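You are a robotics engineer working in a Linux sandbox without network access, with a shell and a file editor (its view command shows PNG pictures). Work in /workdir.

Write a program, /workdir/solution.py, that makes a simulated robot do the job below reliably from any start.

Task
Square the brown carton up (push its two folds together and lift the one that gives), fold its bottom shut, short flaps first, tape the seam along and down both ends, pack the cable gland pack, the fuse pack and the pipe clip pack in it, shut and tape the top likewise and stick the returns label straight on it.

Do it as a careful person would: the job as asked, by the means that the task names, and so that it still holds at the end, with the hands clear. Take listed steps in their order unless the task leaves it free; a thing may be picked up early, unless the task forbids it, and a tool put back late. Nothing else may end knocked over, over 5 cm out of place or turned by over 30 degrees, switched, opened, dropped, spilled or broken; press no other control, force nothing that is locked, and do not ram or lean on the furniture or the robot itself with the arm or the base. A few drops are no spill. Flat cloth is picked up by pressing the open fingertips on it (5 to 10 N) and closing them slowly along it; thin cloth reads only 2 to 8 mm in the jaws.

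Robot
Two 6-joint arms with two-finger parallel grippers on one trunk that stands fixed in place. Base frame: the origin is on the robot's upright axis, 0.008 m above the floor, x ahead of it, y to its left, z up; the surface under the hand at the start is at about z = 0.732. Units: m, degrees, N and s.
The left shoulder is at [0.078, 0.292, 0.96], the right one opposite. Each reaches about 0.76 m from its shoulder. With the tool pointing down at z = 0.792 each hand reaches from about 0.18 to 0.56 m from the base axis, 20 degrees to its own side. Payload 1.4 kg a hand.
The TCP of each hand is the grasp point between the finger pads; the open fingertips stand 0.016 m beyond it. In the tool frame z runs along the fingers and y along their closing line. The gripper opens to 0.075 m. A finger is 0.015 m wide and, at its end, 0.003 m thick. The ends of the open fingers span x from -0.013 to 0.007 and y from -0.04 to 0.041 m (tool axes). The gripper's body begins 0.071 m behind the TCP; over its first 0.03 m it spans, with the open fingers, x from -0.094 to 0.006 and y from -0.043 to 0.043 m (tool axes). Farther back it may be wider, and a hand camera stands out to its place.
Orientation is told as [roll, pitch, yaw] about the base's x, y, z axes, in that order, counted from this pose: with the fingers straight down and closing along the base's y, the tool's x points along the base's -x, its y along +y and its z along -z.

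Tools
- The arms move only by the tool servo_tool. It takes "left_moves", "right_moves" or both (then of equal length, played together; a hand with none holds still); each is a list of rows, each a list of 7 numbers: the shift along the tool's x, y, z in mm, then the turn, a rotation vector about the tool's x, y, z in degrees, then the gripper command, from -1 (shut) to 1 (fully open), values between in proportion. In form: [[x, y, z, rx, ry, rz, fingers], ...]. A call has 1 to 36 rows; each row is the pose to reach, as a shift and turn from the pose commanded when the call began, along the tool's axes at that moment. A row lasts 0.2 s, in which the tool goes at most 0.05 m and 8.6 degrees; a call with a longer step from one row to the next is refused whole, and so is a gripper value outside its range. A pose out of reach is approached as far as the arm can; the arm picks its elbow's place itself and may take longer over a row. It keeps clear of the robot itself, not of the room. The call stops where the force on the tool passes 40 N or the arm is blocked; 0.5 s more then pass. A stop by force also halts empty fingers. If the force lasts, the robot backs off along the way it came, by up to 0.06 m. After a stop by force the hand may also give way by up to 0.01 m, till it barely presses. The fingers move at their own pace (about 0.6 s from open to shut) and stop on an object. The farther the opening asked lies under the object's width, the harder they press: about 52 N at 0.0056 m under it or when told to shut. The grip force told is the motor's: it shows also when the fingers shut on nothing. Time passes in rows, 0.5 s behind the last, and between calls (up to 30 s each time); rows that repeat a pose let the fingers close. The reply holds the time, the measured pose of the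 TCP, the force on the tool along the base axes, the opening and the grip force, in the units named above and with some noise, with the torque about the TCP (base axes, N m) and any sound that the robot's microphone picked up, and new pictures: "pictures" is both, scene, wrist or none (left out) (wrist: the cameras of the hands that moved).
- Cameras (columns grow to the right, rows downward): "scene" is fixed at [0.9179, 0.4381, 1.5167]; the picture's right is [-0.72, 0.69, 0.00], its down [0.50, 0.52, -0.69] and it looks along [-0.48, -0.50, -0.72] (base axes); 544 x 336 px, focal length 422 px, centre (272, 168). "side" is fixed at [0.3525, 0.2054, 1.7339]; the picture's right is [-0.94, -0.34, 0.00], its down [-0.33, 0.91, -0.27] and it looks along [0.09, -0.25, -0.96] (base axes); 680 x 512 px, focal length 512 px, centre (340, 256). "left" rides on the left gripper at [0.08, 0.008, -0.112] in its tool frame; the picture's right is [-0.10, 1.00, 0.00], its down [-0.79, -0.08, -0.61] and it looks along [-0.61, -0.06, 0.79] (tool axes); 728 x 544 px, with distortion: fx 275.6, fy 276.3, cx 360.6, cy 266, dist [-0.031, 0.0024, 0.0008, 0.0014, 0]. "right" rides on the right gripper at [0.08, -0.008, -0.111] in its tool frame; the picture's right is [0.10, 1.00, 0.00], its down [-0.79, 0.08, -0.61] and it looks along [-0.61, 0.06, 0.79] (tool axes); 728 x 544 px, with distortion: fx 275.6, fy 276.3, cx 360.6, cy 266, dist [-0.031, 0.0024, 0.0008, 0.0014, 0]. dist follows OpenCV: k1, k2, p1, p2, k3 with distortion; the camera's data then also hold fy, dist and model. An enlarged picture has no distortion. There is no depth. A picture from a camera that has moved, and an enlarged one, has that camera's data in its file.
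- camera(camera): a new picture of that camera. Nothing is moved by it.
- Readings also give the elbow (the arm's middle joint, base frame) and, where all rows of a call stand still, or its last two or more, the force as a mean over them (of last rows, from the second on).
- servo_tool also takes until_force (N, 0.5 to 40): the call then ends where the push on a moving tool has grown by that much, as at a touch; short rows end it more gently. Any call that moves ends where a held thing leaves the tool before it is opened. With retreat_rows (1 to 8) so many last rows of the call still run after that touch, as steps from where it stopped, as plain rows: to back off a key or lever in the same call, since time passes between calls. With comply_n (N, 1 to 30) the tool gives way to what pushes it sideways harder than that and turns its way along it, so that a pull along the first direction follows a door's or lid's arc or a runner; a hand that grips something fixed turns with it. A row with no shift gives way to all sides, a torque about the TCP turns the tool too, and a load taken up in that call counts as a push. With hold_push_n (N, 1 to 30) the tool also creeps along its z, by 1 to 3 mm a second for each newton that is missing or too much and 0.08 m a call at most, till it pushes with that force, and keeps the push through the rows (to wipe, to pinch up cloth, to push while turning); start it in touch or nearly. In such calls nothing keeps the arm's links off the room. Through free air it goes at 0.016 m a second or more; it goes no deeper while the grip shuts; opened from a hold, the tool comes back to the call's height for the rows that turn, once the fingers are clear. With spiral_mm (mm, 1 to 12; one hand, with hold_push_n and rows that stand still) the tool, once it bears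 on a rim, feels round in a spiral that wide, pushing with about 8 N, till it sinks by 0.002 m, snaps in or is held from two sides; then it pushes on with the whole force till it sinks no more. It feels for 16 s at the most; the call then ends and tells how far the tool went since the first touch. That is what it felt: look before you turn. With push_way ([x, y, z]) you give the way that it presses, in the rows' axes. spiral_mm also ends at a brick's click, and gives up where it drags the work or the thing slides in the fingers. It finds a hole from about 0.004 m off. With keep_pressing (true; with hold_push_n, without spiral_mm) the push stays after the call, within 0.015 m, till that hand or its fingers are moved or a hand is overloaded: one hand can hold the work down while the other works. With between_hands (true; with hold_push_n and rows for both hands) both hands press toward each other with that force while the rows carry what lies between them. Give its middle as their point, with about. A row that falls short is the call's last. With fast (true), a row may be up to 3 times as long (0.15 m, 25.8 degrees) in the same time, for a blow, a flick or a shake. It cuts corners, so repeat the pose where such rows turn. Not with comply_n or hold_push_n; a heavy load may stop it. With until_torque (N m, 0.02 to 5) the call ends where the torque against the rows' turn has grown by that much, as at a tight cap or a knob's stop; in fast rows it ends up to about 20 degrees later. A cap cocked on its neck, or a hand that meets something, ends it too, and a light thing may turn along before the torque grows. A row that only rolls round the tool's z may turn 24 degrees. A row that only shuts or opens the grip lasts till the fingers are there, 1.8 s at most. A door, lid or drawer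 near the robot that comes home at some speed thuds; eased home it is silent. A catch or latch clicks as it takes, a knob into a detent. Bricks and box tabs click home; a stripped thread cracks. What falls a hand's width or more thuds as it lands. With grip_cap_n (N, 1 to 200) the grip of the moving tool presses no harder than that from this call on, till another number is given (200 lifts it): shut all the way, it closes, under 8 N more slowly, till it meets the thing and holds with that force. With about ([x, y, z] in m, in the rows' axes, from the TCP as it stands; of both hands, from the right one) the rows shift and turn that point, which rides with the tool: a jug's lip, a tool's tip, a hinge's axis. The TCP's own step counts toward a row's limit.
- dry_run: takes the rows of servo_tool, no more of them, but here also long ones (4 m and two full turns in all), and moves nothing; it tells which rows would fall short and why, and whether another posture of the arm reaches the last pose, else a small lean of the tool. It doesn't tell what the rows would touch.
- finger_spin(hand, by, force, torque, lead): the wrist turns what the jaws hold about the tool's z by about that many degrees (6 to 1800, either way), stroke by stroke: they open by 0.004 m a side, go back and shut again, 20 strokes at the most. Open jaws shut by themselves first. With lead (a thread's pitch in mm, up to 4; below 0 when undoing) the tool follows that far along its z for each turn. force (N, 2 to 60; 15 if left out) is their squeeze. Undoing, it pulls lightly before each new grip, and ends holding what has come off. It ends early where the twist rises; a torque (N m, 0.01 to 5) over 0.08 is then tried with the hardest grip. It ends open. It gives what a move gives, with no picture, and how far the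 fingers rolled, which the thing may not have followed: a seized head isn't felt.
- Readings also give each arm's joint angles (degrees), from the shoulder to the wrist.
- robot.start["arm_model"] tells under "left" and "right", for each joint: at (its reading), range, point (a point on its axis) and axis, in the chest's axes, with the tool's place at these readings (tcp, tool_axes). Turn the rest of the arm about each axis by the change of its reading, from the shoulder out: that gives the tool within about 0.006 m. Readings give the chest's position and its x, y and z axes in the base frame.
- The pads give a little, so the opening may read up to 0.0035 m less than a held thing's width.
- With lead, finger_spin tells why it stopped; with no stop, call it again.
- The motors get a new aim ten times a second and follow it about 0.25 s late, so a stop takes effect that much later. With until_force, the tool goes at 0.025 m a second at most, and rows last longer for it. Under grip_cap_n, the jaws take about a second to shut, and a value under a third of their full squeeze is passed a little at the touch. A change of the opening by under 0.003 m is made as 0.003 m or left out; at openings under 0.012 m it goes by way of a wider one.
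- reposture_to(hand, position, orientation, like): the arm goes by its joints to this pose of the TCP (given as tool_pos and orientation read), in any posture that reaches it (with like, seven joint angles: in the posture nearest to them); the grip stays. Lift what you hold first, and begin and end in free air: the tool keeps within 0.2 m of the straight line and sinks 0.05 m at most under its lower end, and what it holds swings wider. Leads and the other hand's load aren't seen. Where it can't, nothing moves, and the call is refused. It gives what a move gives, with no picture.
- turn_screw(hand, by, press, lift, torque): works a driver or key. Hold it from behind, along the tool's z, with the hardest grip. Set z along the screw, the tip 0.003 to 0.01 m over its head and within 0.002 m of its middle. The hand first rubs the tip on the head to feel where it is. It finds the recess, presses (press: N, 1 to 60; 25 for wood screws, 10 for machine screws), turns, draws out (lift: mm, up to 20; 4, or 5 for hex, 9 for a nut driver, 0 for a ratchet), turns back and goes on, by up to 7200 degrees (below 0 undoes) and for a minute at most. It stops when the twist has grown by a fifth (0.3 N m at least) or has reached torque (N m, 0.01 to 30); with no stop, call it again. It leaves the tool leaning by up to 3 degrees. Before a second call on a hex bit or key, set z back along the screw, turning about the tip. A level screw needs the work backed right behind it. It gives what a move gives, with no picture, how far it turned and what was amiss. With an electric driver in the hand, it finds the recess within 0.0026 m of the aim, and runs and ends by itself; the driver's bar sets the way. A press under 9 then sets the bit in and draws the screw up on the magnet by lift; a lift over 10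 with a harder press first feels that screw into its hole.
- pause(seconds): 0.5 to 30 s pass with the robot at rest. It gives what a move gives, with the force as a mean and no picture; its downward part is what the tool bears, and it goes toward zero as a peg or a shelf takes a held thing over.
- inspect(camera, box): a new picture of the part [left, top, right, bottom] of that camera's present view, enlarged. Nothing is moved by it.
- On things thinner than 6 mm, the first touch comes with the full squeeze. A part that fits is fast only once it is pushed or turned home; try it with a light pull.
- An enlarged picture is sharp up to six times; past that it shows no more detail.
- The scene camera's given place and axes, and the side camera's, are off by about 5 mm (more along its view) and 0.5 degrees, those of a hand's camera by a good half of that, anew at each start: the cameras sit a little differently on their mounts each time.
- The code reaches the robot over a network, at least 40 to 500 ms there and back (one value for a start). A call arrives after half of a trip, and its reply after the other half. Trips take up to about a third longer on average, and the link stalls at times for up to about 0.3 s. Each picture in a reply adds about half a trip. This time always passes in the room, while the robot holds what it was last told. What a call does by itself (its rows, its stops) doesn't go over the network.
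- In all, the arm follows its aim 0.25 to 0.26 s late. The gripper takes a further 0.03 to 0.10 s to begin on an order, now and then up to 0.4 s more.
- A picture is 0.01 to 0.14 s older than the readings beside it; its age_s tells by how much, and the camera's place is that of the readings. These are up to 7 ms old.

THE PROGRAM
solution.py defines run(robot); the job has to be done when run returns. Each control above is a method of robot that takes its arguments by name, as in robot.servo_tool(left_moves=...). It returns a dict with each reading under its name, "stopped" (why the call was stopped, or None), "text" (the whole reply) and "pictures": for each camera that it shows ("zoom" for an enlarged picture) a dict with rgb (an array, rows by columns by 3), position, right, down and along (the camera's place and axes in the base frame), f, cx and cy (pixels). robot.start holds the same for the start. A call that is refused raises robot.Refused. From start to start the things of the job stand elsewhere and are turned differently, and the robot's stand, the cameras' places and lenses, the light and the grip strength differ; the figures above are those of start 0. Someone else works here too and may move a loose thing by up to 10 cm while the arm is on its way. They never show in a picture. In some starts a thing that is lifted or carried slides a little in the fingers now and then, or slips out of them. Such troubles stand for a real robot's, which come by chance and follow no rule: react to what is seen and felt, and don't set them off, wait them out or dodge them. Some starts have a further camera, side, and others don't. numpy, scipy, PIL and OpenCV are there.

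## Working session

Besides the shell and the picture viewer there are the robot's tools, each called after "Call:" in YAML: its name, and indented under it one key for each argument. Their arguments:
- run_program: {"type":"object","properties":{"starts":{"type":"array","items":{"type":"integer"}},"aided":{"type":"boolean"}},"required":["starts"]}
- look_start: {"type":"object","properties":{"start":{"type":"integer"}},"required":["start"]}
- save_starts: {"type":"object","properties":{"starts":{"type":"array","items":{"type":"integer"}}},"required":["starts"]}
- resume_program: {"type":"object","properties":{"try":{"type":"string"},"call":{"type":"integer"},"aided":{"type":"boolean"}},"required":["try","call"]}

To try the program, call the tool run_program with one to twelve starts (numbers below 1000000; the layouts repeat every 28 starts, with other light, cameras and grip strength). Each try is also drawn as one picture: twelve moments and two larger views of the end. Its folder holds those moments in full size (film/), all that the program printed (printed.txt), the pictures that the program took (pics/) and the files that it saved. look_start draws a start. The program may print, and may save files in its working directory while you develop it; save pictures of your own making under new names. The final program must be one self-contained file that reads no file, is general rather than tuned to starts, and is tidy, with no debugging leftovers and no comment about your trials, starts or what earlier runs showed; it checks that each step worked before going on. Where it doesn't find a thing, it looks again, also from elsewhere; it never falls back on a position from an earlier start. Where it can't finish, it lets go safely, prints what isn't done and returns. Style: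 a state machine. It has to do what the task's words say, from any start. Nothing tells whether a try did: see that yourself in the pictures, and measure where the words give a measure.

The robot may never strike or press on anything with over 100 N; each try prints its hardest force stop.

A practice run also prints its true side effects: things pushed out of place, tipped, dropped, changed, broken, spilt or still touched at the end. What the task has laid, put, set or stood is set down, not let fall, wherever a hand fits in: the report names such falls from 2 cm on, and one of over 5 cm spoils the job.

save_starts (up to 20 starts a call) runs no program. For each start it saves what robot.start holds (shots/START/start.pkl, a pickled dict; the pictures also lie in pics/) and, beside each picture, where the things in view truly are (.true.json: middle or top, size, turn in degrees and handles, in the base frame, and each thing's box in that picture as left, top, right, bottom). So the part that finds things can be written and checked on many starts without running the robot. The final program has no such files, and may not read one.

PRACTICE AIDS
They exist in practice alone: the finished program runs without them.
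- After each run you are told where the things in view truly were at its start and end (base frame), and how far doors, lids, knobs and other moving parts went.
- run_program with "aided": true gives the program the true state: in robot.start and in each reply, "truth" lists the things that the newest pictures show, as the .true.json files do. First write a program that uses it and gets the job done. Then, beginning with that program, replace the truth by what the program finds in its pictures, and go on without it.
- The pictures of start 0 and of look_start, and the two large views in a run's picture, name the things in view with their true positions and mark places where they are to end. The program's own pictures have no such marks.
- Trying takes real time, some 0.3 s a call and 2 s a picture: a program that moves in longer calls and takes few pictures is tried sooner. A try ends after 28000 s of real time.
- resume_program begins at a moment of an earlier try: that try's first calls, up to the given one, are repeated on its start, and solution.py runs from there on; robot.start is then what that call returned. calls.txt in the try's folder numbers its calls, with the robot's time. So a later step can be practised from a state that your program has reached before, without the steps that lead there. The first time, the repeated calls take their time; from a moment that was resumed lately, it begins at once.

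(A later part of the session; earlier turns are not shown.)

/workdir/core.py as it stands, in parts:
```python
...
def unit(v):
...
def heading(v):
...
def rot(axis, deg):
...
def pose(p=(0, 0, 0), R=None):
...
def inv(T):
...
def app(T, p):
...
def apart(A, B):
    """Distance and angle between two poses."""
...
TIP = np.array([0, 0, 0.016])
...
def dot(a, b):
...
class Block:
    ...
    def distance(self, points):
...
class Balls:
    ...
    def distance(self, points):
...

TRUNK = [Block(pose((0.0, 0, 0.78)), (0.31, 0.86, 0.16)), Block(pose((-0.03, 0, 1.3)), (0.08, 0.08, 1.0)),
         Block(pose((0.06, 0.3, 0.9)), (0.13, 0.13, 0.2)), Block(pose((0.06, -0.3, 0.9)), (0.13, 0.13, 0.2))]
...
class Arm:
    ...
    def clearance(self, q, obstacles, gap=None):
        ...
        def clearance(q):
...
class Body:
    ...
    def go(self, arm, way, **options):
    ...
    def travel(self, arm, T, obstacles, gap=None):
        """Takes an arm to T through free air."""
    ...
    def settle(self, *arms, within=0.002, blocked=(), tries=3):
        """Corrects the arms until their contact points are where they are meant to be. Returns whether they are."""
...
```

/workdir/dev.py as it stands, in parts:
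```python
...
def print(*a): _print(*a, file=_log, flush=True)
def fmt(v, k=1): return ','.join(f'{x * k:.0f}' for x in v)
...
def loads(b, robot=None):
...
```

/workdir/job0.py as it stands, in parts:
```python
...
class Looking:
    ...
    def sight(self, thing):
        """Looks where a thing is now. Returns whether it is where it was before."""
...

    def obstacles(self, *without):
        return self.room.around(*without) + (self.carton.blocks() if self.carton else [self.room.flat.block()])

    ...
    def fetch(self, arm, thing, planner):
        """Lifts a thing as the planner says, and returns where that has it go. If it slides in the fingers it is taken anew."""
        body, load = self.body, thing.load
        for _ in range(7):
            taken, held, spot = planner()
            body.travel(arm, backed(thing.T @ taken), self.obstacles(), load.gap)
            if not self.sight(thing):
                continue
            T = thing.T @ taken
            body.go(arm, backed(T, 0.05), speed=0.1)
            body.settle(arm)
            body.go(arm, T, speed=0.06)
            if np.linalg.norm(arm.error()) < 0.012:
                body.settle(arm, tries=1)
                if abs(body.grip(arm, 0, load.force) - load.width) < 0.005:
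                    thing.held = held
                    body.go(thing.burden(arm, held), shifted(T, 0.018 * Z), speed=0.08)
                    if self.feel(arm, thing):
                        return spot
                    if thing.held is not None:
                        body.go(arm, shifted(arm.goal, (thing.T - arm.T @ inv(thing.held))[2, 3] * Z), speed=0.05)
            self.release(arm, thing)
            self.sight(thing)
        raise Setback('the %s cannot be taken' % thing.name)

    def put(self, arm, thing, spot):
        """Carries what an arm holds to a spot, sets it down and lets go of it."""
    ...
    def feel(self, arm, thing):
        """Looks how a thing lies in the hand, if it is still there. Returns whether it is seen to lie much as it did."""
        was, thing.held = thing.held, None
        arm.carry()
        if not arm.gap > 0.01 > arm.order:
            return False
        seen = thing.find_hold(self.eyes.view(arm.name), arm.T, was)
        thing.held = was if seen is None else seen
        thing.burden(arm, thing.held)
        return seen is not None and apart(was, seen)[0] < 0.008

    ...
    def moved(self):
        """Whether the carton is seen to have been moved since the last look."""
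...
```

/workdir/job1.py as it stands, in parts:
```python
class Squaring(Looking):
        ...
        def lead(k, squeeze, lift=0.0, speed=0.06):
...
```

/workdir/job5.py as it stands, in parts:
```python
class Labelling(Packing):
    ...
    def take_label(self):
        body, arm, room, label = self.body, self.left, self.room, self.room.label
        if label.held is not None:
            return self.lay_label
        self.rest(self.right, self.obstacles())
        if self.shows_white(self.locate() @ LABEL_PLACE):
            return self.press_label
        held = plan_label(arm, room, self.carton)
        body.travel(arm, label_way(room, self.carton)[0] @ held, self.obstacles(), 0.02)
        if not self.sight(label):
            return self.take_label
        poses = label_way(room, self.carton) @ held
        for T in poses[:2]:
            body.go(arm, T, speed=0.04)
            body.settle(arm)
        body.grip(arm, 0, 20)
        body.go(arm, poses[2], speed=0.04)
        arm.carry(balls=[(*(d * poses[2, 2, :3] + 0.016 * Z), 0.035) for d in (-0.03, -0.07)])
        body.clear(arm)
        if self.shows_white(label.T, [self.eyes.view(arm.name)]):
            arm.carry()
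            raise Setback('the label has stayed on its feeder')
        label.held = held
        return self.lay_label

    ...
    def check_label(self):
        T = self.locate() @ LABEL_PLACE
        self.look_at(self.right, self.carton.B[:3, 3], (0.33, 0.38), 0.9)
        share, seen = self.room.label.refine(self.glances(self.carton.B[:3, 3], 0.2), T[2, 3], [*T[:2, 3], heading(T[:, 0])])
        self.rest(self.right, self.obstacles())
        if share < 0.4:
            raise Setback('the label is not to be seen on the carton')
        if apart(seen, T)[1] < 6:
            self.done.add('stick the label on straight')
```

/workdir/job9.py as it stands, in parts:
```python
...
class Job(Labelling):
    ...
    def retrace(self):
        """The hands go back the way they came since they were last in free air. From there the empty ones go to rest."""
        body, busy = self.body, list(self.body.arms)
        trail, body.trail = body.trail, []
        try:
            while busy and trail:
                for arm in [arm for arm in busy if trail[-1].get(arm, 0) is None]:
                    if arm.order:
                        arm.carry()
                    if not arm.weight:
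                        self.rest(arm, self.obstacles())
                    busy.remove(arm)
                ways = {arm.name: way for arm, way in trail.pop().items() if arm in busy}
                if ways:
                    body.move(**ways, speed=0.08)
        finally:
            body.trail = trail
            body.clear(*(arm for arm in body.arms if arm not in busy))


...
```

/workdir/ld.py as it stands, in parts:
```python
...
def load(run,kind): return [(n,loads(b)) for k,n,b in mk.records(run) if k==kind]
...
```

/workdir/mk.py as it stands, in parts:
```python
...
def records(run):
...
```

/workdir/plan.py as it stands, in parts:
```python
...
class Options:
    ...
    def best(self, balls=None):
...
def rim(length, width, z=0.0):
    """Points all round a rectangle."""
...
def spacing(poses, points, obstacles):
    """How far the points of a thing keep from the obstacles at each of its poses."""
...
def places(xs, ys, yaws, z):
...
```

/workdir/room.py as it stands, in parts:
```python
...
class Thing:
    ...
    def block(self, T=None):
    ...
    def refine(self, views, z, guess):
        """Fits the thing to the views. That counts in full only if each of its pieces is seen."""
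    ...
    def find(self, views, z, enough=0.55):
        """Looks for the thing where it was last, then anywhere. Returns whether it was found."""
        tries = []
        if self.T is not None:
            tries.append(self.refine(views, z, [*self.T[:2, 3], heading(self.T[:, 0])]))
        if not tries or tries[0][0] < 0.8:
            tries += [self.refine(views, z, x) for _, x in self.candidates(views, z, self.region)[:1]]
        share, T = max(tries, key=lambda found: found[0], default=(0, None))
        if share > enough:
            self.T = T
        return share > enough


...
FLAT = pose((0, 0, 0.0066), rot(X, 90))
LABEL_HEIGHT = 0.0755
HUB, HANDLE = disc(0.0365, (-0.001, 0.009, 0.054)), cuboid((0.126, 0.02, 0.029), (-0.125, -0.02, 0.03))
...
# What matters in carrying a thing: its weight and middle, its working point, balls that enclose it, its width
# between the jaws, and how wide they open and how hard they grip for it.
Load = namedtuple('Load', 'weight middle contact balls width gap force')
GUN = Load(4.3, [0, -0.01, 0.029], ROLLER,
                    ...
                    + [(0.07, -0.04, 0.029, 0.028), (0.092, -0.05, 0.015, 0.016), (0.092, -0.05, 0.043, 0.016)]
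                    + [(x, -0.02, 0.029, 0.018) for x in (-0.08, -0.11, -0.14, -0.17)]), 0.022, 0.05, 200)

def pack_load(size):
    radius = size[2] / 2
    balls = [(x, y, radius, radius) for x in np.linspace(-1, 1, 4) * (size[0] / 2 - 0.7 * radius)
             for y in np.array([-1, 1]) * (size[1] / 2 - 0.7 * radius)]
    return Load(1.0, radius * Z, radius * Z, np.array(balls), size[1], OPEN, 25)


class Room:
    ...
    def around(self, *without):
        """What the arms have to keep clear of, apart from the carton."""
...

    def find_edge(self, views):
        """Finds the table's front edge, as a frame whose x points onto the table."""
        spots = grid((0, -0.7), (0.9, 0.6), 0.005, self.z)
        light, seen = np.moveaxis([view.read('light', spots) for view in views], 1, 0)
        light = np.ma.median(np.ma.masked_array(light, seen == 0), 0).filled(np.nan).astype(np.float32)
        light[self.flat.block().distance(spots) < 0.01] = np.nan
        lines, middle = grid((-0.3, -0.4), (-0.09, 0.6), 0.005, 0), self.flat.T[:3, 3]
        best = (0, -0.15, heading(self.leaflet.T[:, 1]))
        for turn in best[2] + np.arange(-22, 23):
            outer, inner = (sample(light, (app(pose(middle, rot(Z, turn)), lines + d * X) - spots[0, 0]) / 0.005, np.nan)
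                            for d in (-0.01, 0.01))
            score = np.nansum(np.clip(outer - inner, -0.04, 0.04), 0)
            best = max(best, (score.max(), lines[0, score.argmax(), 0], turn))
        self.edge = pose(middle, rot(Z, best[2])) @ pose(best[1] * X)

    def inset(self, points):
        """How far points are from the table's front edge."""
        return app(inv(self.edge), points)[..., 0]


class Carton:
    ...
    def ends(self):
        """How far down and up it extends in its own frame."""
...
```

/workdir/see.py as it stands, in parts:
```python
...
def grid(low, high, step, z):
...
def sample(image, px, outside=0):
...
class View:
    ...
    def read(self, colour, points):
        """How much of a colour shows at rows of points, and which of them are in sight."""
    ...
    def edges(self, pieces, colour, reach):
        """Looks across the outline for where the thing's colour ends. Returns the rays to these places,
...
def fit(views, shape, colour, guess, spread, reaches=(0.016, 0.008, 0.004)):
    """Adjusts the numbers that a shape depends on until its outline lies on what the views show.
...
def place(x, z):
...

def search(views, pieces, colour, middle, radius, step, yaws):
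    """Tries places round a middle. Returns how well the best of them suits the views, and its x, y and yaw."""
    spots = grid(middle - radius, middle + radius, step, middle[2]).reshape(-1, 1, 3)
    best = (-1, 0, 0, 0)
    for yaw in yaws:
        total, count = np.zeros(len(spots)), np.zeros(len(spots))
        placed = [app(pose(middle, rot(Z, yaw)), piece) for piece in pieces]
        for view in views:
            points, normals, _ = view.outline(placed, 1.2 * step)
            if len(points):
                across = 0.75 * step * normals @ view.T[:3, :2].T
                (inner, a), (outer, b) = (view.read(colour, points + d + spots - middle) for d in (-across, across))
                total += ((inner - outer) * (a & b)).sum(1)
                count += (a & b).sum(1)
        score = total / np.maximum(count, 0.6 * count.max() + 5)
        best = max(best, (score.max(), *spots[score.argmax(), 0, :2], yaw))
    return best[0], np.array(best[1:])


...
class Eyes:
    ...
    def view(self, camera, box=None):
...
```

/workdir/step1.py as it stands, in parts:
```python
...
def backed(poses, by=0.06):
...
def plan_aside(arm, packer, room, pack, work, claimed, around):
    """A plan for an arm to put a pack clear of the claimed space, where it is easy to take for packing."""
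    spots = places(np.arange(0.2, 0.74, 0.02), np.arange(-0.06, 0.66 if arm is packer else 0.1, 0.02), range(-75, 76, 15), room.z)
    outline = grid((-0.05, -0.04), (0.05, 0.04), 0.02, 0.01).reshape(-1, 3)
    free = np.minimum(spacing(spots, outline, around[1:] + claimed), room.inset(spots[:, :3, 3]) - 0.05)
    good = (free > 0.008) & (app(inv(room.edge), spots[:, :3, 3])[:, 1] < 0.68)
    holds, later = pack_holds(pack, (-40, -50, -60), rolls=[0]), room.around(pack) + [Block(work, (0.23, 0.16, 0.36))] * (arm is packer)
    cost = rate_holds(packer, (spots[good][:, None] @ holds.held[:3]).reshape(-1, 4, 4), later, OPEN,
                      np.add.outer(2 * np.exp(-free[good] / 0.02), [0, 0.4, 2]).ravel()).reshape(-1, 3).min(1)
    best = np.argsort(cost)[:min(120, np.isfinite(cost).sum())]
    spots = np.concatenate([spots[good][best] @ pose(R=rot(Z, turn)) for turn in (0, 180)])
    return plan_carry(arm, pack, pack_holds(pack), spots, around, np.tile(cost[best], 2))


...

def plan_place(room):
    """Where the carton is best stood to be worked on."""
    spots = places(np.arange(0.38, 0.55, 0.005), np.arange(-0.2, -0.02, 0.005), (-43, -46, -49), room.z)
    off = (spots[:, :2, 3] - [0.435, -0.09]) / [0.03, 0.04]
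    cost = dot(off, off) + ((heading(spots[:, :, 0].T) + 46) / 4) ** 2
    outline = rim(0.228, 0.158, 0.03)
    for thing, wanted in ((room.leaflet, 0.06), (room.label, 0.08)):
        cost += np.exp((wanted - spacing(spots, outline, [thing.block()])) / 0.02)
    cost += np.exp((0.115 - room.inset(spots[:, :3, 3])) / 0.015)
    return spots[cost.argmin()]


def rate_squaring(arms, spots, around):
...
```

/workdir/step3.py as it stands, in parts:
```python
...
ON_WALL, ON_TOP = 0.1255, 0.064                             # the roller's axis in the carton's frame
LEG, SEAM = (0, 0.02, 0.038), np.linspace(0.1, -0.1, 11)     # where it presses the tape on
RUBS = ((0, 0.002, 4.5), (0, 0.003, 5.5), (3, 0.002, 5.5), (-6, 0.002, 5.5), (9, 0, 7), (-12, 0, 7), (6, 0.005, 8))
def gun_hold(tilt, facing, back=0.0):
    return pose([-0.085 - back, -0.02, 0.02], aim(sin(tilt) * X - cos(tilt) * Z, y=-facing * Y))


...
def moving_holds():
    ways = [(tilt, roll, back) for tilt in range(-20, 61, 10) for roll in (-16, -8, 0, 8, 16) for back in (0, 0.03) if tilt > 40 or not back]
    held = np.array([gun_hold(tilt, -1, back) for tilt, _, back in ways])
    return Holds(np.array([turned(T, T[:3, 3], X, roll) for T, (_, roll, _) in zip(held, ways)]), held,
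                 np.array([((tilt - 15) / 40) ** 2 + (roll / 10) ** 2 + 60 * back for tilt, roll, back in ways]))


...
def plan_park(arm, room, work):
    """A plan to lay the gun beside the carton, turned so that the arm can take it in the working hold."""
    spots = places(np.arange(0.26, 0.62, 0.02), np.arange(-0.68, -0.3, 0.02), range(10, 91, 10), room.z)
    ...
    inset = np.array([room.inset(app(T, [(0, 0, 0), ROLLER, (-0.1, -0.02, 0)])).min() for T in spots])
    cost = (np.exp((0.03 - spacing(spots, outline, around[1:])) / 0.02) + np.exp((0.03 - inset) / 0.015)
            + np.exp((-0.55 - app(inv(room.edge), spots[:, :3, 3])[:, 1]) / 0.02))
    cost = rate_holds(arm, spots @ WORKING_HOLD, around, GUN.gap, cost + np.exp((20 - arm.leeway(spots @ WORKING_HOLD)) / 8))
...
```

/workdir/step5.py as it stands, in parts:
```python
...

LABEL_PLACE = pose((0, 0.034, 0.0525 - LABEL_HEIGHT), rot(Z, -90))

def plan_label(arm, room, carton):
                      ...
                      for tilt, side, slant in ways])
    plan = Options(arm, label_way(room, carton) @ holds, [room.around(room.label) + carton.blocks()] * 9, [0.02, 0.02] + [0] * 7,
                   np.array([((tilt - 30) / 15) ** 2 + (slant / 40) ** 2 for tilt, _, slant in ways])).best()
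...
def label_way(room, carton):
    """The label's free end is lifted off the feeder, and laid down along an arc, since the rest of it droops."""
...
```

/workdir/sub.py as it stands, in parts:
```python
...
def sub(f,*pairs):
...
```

```bash
cd /workdir && cat > e.py <<'E'
from sub import *
# --- seeing
put('room.py','''    def refine(self, views, z, guess, play=0.003):
        """Fits the thing to the views, with some play in its height. That counts in full only if each of its pieces is seen."""
        x, share = fit(views, lambda x: [app(place(x, x[3]), piece) for piece in self.pieces], self.colour, [*guess, z], (0.02, 0.02, 10, play))
        T = place(x, x[3])
        least = min(sum(len(view.edges([app(T, piece)], self.colour, 0.004)[0]) for view in views) for piece in self.pieces)
        return share * min(1, least / 15), T
''')
sub('room.py','''        if share > enough:
            self.T = T''','''        if share > enough:
            self.T = pose((*T[:2, 3], z), T[:3, :3])''',"self.refine(views, z, [*self.T[:2, 3], heading(self.T[:, 0])])","self.refine(views, z, spot_of(self.T))")
sub('see.py','''def search(views''','''def spot_of(T):
    return [T[0, 3], T[1, 3], heading(T[:, 0])]


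def search(views''')
sub('job5.py',"T[2, 3], [*T[:2, 3], heading(T[:, 0])])","T[2, 3], spot_of(T))")
put('room.py','''    def find_edge(self, views):
        """Finds the table's front edge and its left end, as a frame midway on that edge whose x points onto the table."""
        spots = grid((0, -0.7), (1.4, 1.0), 0.005, self.z)
        light, seen = np.moveaxis([view.read('light', spots) for view in views], 1, 0)
        light = np.ma.median(np.ma.masked_array(light, seen == 0), 0).filled(np.nan).astype(np.float32)
        for thing in (self.flat, self.leaflet):
            light[thing.block().distance(spots) < 0.01] = np.nan

        def darkening(T, low, high):
            lines = grid(low, high, 0.005, 0)
            outer, inner = (sample(light, (app(T, lines + d * X) - spots[0, 0]) / 0.005, np.nan) for d in (-0.01, 0.01))
            score = np.nansum(np.clip(outer - inner, -0.04, 0.04), 0)
            return score.max(), T @ pose(lines[0, score.argmax(), 0] * X)

        front = max((darkening(pose(self.flat.T[:3, 3], rot(Z, heading(self.leaflet.T[:, 1]) + turn)), (-0.3, -0.4), (-0.09, 0.6))
                     for turn in range(-22, 23)), key=lambda found: found[0])[1]
        corner = darkening(front @ pose(R=rot(Z, -90)), (-0.8, 0.05), (-0.62, 0.65))[1]
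        self.edge = corner @ pose(TABLE / 2 * X, rot(Z, 90))
''')
put('room.py','''    def inset(self, points):
        """How far points are from the table's front edge and ends."""
        x, y, _ = np.moveaxis(app(inv(self.edge), points), -1, 0)
        return np.minimum(x, TABLE / 2 - np.abs(y))
''')
sub('room.py','LABEL_HEIGHT = 0.0755','TABLE, LABEL_HEIGHT = 1.38, 0.0755',
 "between the jaws, and how wide they open and how hard they grip for it.","between the jaws, how wide they open and how hard they grip for it, and how far it may lie off in them.",
 "width gap force')","width gap force slack')","0.022, 0.05, 200)","0.022, 0.05, 200, 0.009)","OPEN, 25)","OPEN, 25, 0.012)")
sub('step1.py','''room.inset(spots[:, :3, 3]) - 0.05)
    good = (free > 0.008) & (app(inv(room.edge), spots[:, :3, 3])[:, 1] < 0.68)''','''room.inset(spots[:, :3, 3]) - 0.05)
    good = free > 0.008''')
put('step1.py','''def plan_place(room):
    """Where the carton is best stood to be worked on: clear of the table's edge, and within the left hand's reach."""
    spots = places(np.arange(0.38, 0.55, 0.005), np.arange(-0.2, -0.02, 0.005), (-42, -44, -46), room.z)
    off = (spots[:, :2, 3] - [0.435, -0.09]) / [0.03, 0.04]
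    cost = dot(off, off) + ((heading(spots[:, :, 0].T) - np.interp(spots[:, 0, 3], [0.45, 0.51], [-46, -42])) / 2) ** 2
    outline = rim(0.228, 0.158, 0.03)
    for thing, wanted in ((room.leaflet, 0.06), (room.label, 0.08)):
        cost += np.exp((wanted - spacing(spots, outline, [thing.block()])) / 0.02)
    cost += np.exp((0.135 - room.inset(spots[:, :3, 3])) / 0.015)
    cost += np.exp((np.linalg.norm(spots[:, :2, 3] - [0.078, 0.292], axis=1) - 0.585) / 0.005)
    return spots[cost.argmin()]
''')
sub('core.py','(0.31, 0.86, 0.16)','(0.33, 0.86, 0.18)')
# --- fetching
sub('job0.py','''            if not self.sight(thing):
                continue
            T = thing.T @ taken
            body.go(arm, backed(T, 0.05), speed=0.1)
''','''            seen = self.aim_at(arm, thing)
            if seen is None:
                continue
            T = seen @ taken
            body.travel(arm, backed(T, 0.05), self.obstacles(), load.gap)
''','apart(was, seen)[0] < 0.008','apart(was, seen)[0] < thing.load.slack',
'''    def obstacles(self''','''    def aim_at(self, arm, thing):
        """Where a thing is for the hand that is about to take it, which its own camera tells best. None if it has been moved."""
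        share, T = thing.refine([self.eyes.view(arm.name)], thing.T[2, 3], spot_of(thing.T), 0.01)
        if share > 0.65 and np.less(apart(T, thing.T), [0.018, 10]).all():
            return T
        return thing.T if self.sight(thing) else None

    def obstacles(self''')
# --- label
sub('job5.py','''held, self.obstacles(), 0.02)
        if not self.sight(label):
            return self.take_label
        poses = label_way(room, self.carton) @ held
        for T in poses[:2]:
            body.go(arm, T, speed=0.04)
            body.settle(arm)
''','''held, self.obstacles(), LABEL_GAP)
        seen = self.aim_at(arm, label)
        if seen is None:
            return self.take_label
        poses = seen @ inv(label.T) @ label_way(room, self.carton) @ held
        body.travel(arm, poses[0], self.obstacles(), LABEL_GAP)
        body.settle(arm)
        body.go(arm, poses[1], speed=0.04)
        body.settle(arm, tries=1)
''')
sub('step5.py','[0.02, 0.02] + [0] * 7','[LABEL_GAP] * 2 + [0] * 7','LABEL_PLACE = pose((0, 0.034, 0.0525 - LABEL_HEIGHT), rot(Z, -90))','LABEL_PLACE, LABEL_GAP = pose((0, 0.034, 0.0525 - LABEL_HEIGHT), rot(Z, -90)), 0.028')
# --- recovery
sub('job9.py','''                for arm in [arm for arm in busy if trail[-1].get(arm, 0) is None]:''','''                for arm in [arm for arm in busy if trail[-1].get(arm, 0) is None or arm.clearance(arm.q, self.obstacles()) > 0.015]:''')
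# --- gun
sub('step3.py','-0.02, 0.02], aim','-0.02, 0.02 + back / 10], aim','for back in (0, 0.03)','for back in (0, 0.04)','+ 60 * back','+ 45 * back',
'''LEG, SEAM = (0, 0.02, 0.038), np.linspace(0.1, -0.1, 11)     # where it presses the tape on''','''LEG, SEAM = (0.009, 0.025, 0.041), np.linspace(0.104, -0.101, 12)     # where it presses the tape on''',
'''    cost = (np.exp((0.03 - spacing(spots, outline, around[1:])) / 0.02) + np.exp((0.03 - inset) / 0.015)
            + np.exp((-0.55 - app(inv(room.edge), spots[:, :3, 3])[:, 1]) / 0.02))''','''    cost = (np.exp((0.03 - spacing(spots, outline, around[1:])) / 0.02) + np.exp((0.03 - inset) / 0.015)
            + np.exp((-0.55 - app(inv(room.edge), spots[:, :3, 3])[:, 1]) / 0.02))''')
E
python3 e.py; cat > t2.py <<'E'
import os; os.environ['OMP_NUM_THREADS']='1'
exec(open('ld.py').read())
def one(run):
    out=[]; L=open('runs/%s/log.txt'%run).read(); ms=re.findall(r'\n  (\d+) lead.*\n(?:  \d+ lead.*\n)+(!?)',L)
    if not ms: return []
    recs={n:b for k,n,b in mk.records(run) if k=='move'}
    for n,bad in ms:
        l,r=loads(recs[int(n)+2])['arms']; d=unit(app(r.T,TIP)-app(l.T,TIP))
        ang=lambda a,v:'%.0f/%.0f'%(np.degrees(np.arctan2(*(v@a.T[:3,:3])[[0,2]])),np.degrees(np.arctan2(*(v@a.T[:3,:3])[[1,2]])))
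        out.append('%s@%s l %s r %s %s'%(run[:3]+'_'+run[-2:],n,ang(l,d),ang(r,-d),'SLIP'*bool(bad)))
    return out
import multiprocessing as mp
with mp.Pool(4) as p: print('; '.join(sum(p.map(one,[r.split('/')[1] for r in sorted(glob.glob('runs/110_*')+glob.glob('runs/10[0-4]_*')+glob.glob('runs/09[3-9]_*')) if os.path.exists(r+'/log.pkl')]),[])))
for run,b in pickle.load(open('meas.pkl','rb')).items():
    room,views=loads(b); e=room.edge; room.find_edge(views); print(run[-2:],fmt((inv(e)@room.edge)[:2,3],1000),round(apart(e,room.edge)[1]),end='; ')
E
python3 -W ignore t2.py
```

```text
093_34@299 l -6/21 r 39/-55 ; 093_34@323 l 3/-31 r 43/55 ; 093_47@304 l -11/18 r 39/-56 ; 093_47@327 l -3/31 r 41/-50 ; 094_58@397 l -15/18 r 48/-44 SLIP; 094_64@232 l -10/19 r 54/-60 ; 094_64@385 l -19/13 r 67/-27 SLIP; 094_64@409 l -12/20 r 55/-42 SLIP; 103_64@385 l -18/13 r 30/53 SLIP; 103_64@409 l -11/35 r 21/56 ; 104_70@347 l -11/18 r 29/51 ; 104_72@274 l 10/-39 r 24/-41 ; 110_57@555 l -18/10 r 23/-58 SLIP; 110_57@577 l -13/16 r 36/61 ; 110_68@569 l 0/-46 r 24/-55 ; 110_68@713 l -7/31 r 36/56 SLIP; 110_68@738 l -23/5 r 29/49 ; 110_69@376 l -0/42 r 29/-55 ; 110_73@591 l -18/18 r 38/56 SLIP; 110_74@338 l -15/20 r 33/53 Traceback (most recent call last):
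  File "/workdir/t2.py", line 15, in <module>
    room,views=loads(b); e=room.edge; room.find_edge(views); print(run[-2:],fmt((inv(e)@room.edge)[:2,3],1000),round(apart(e,room.edge)[1]),end='; ')
               ~~~~~^^^
  File "solution.py", line 2452, in loads
    @patch(Body)
    
TypeError: Load.__new__() missing 1 required positional argument: 'slack'
```

```bash
cd /workdir && wc -l core.py plan.py see.py room.py step*.py job*.py dev.py drystub.py
```

```text
   474 core.py
   148 plan.py
   260 see.py
   246 room.py
   194 step1.py
   103 step2.py
    77 step3.py
    39 step4.py
    32 step5.py
   276 job0.py
   139 job1.py
    92 job2.py
   122 job3.py
    67 job4.py
    76 job5.py
    81 job9.py
   106 dev.py
    21 drystub.py
  2553 total
```

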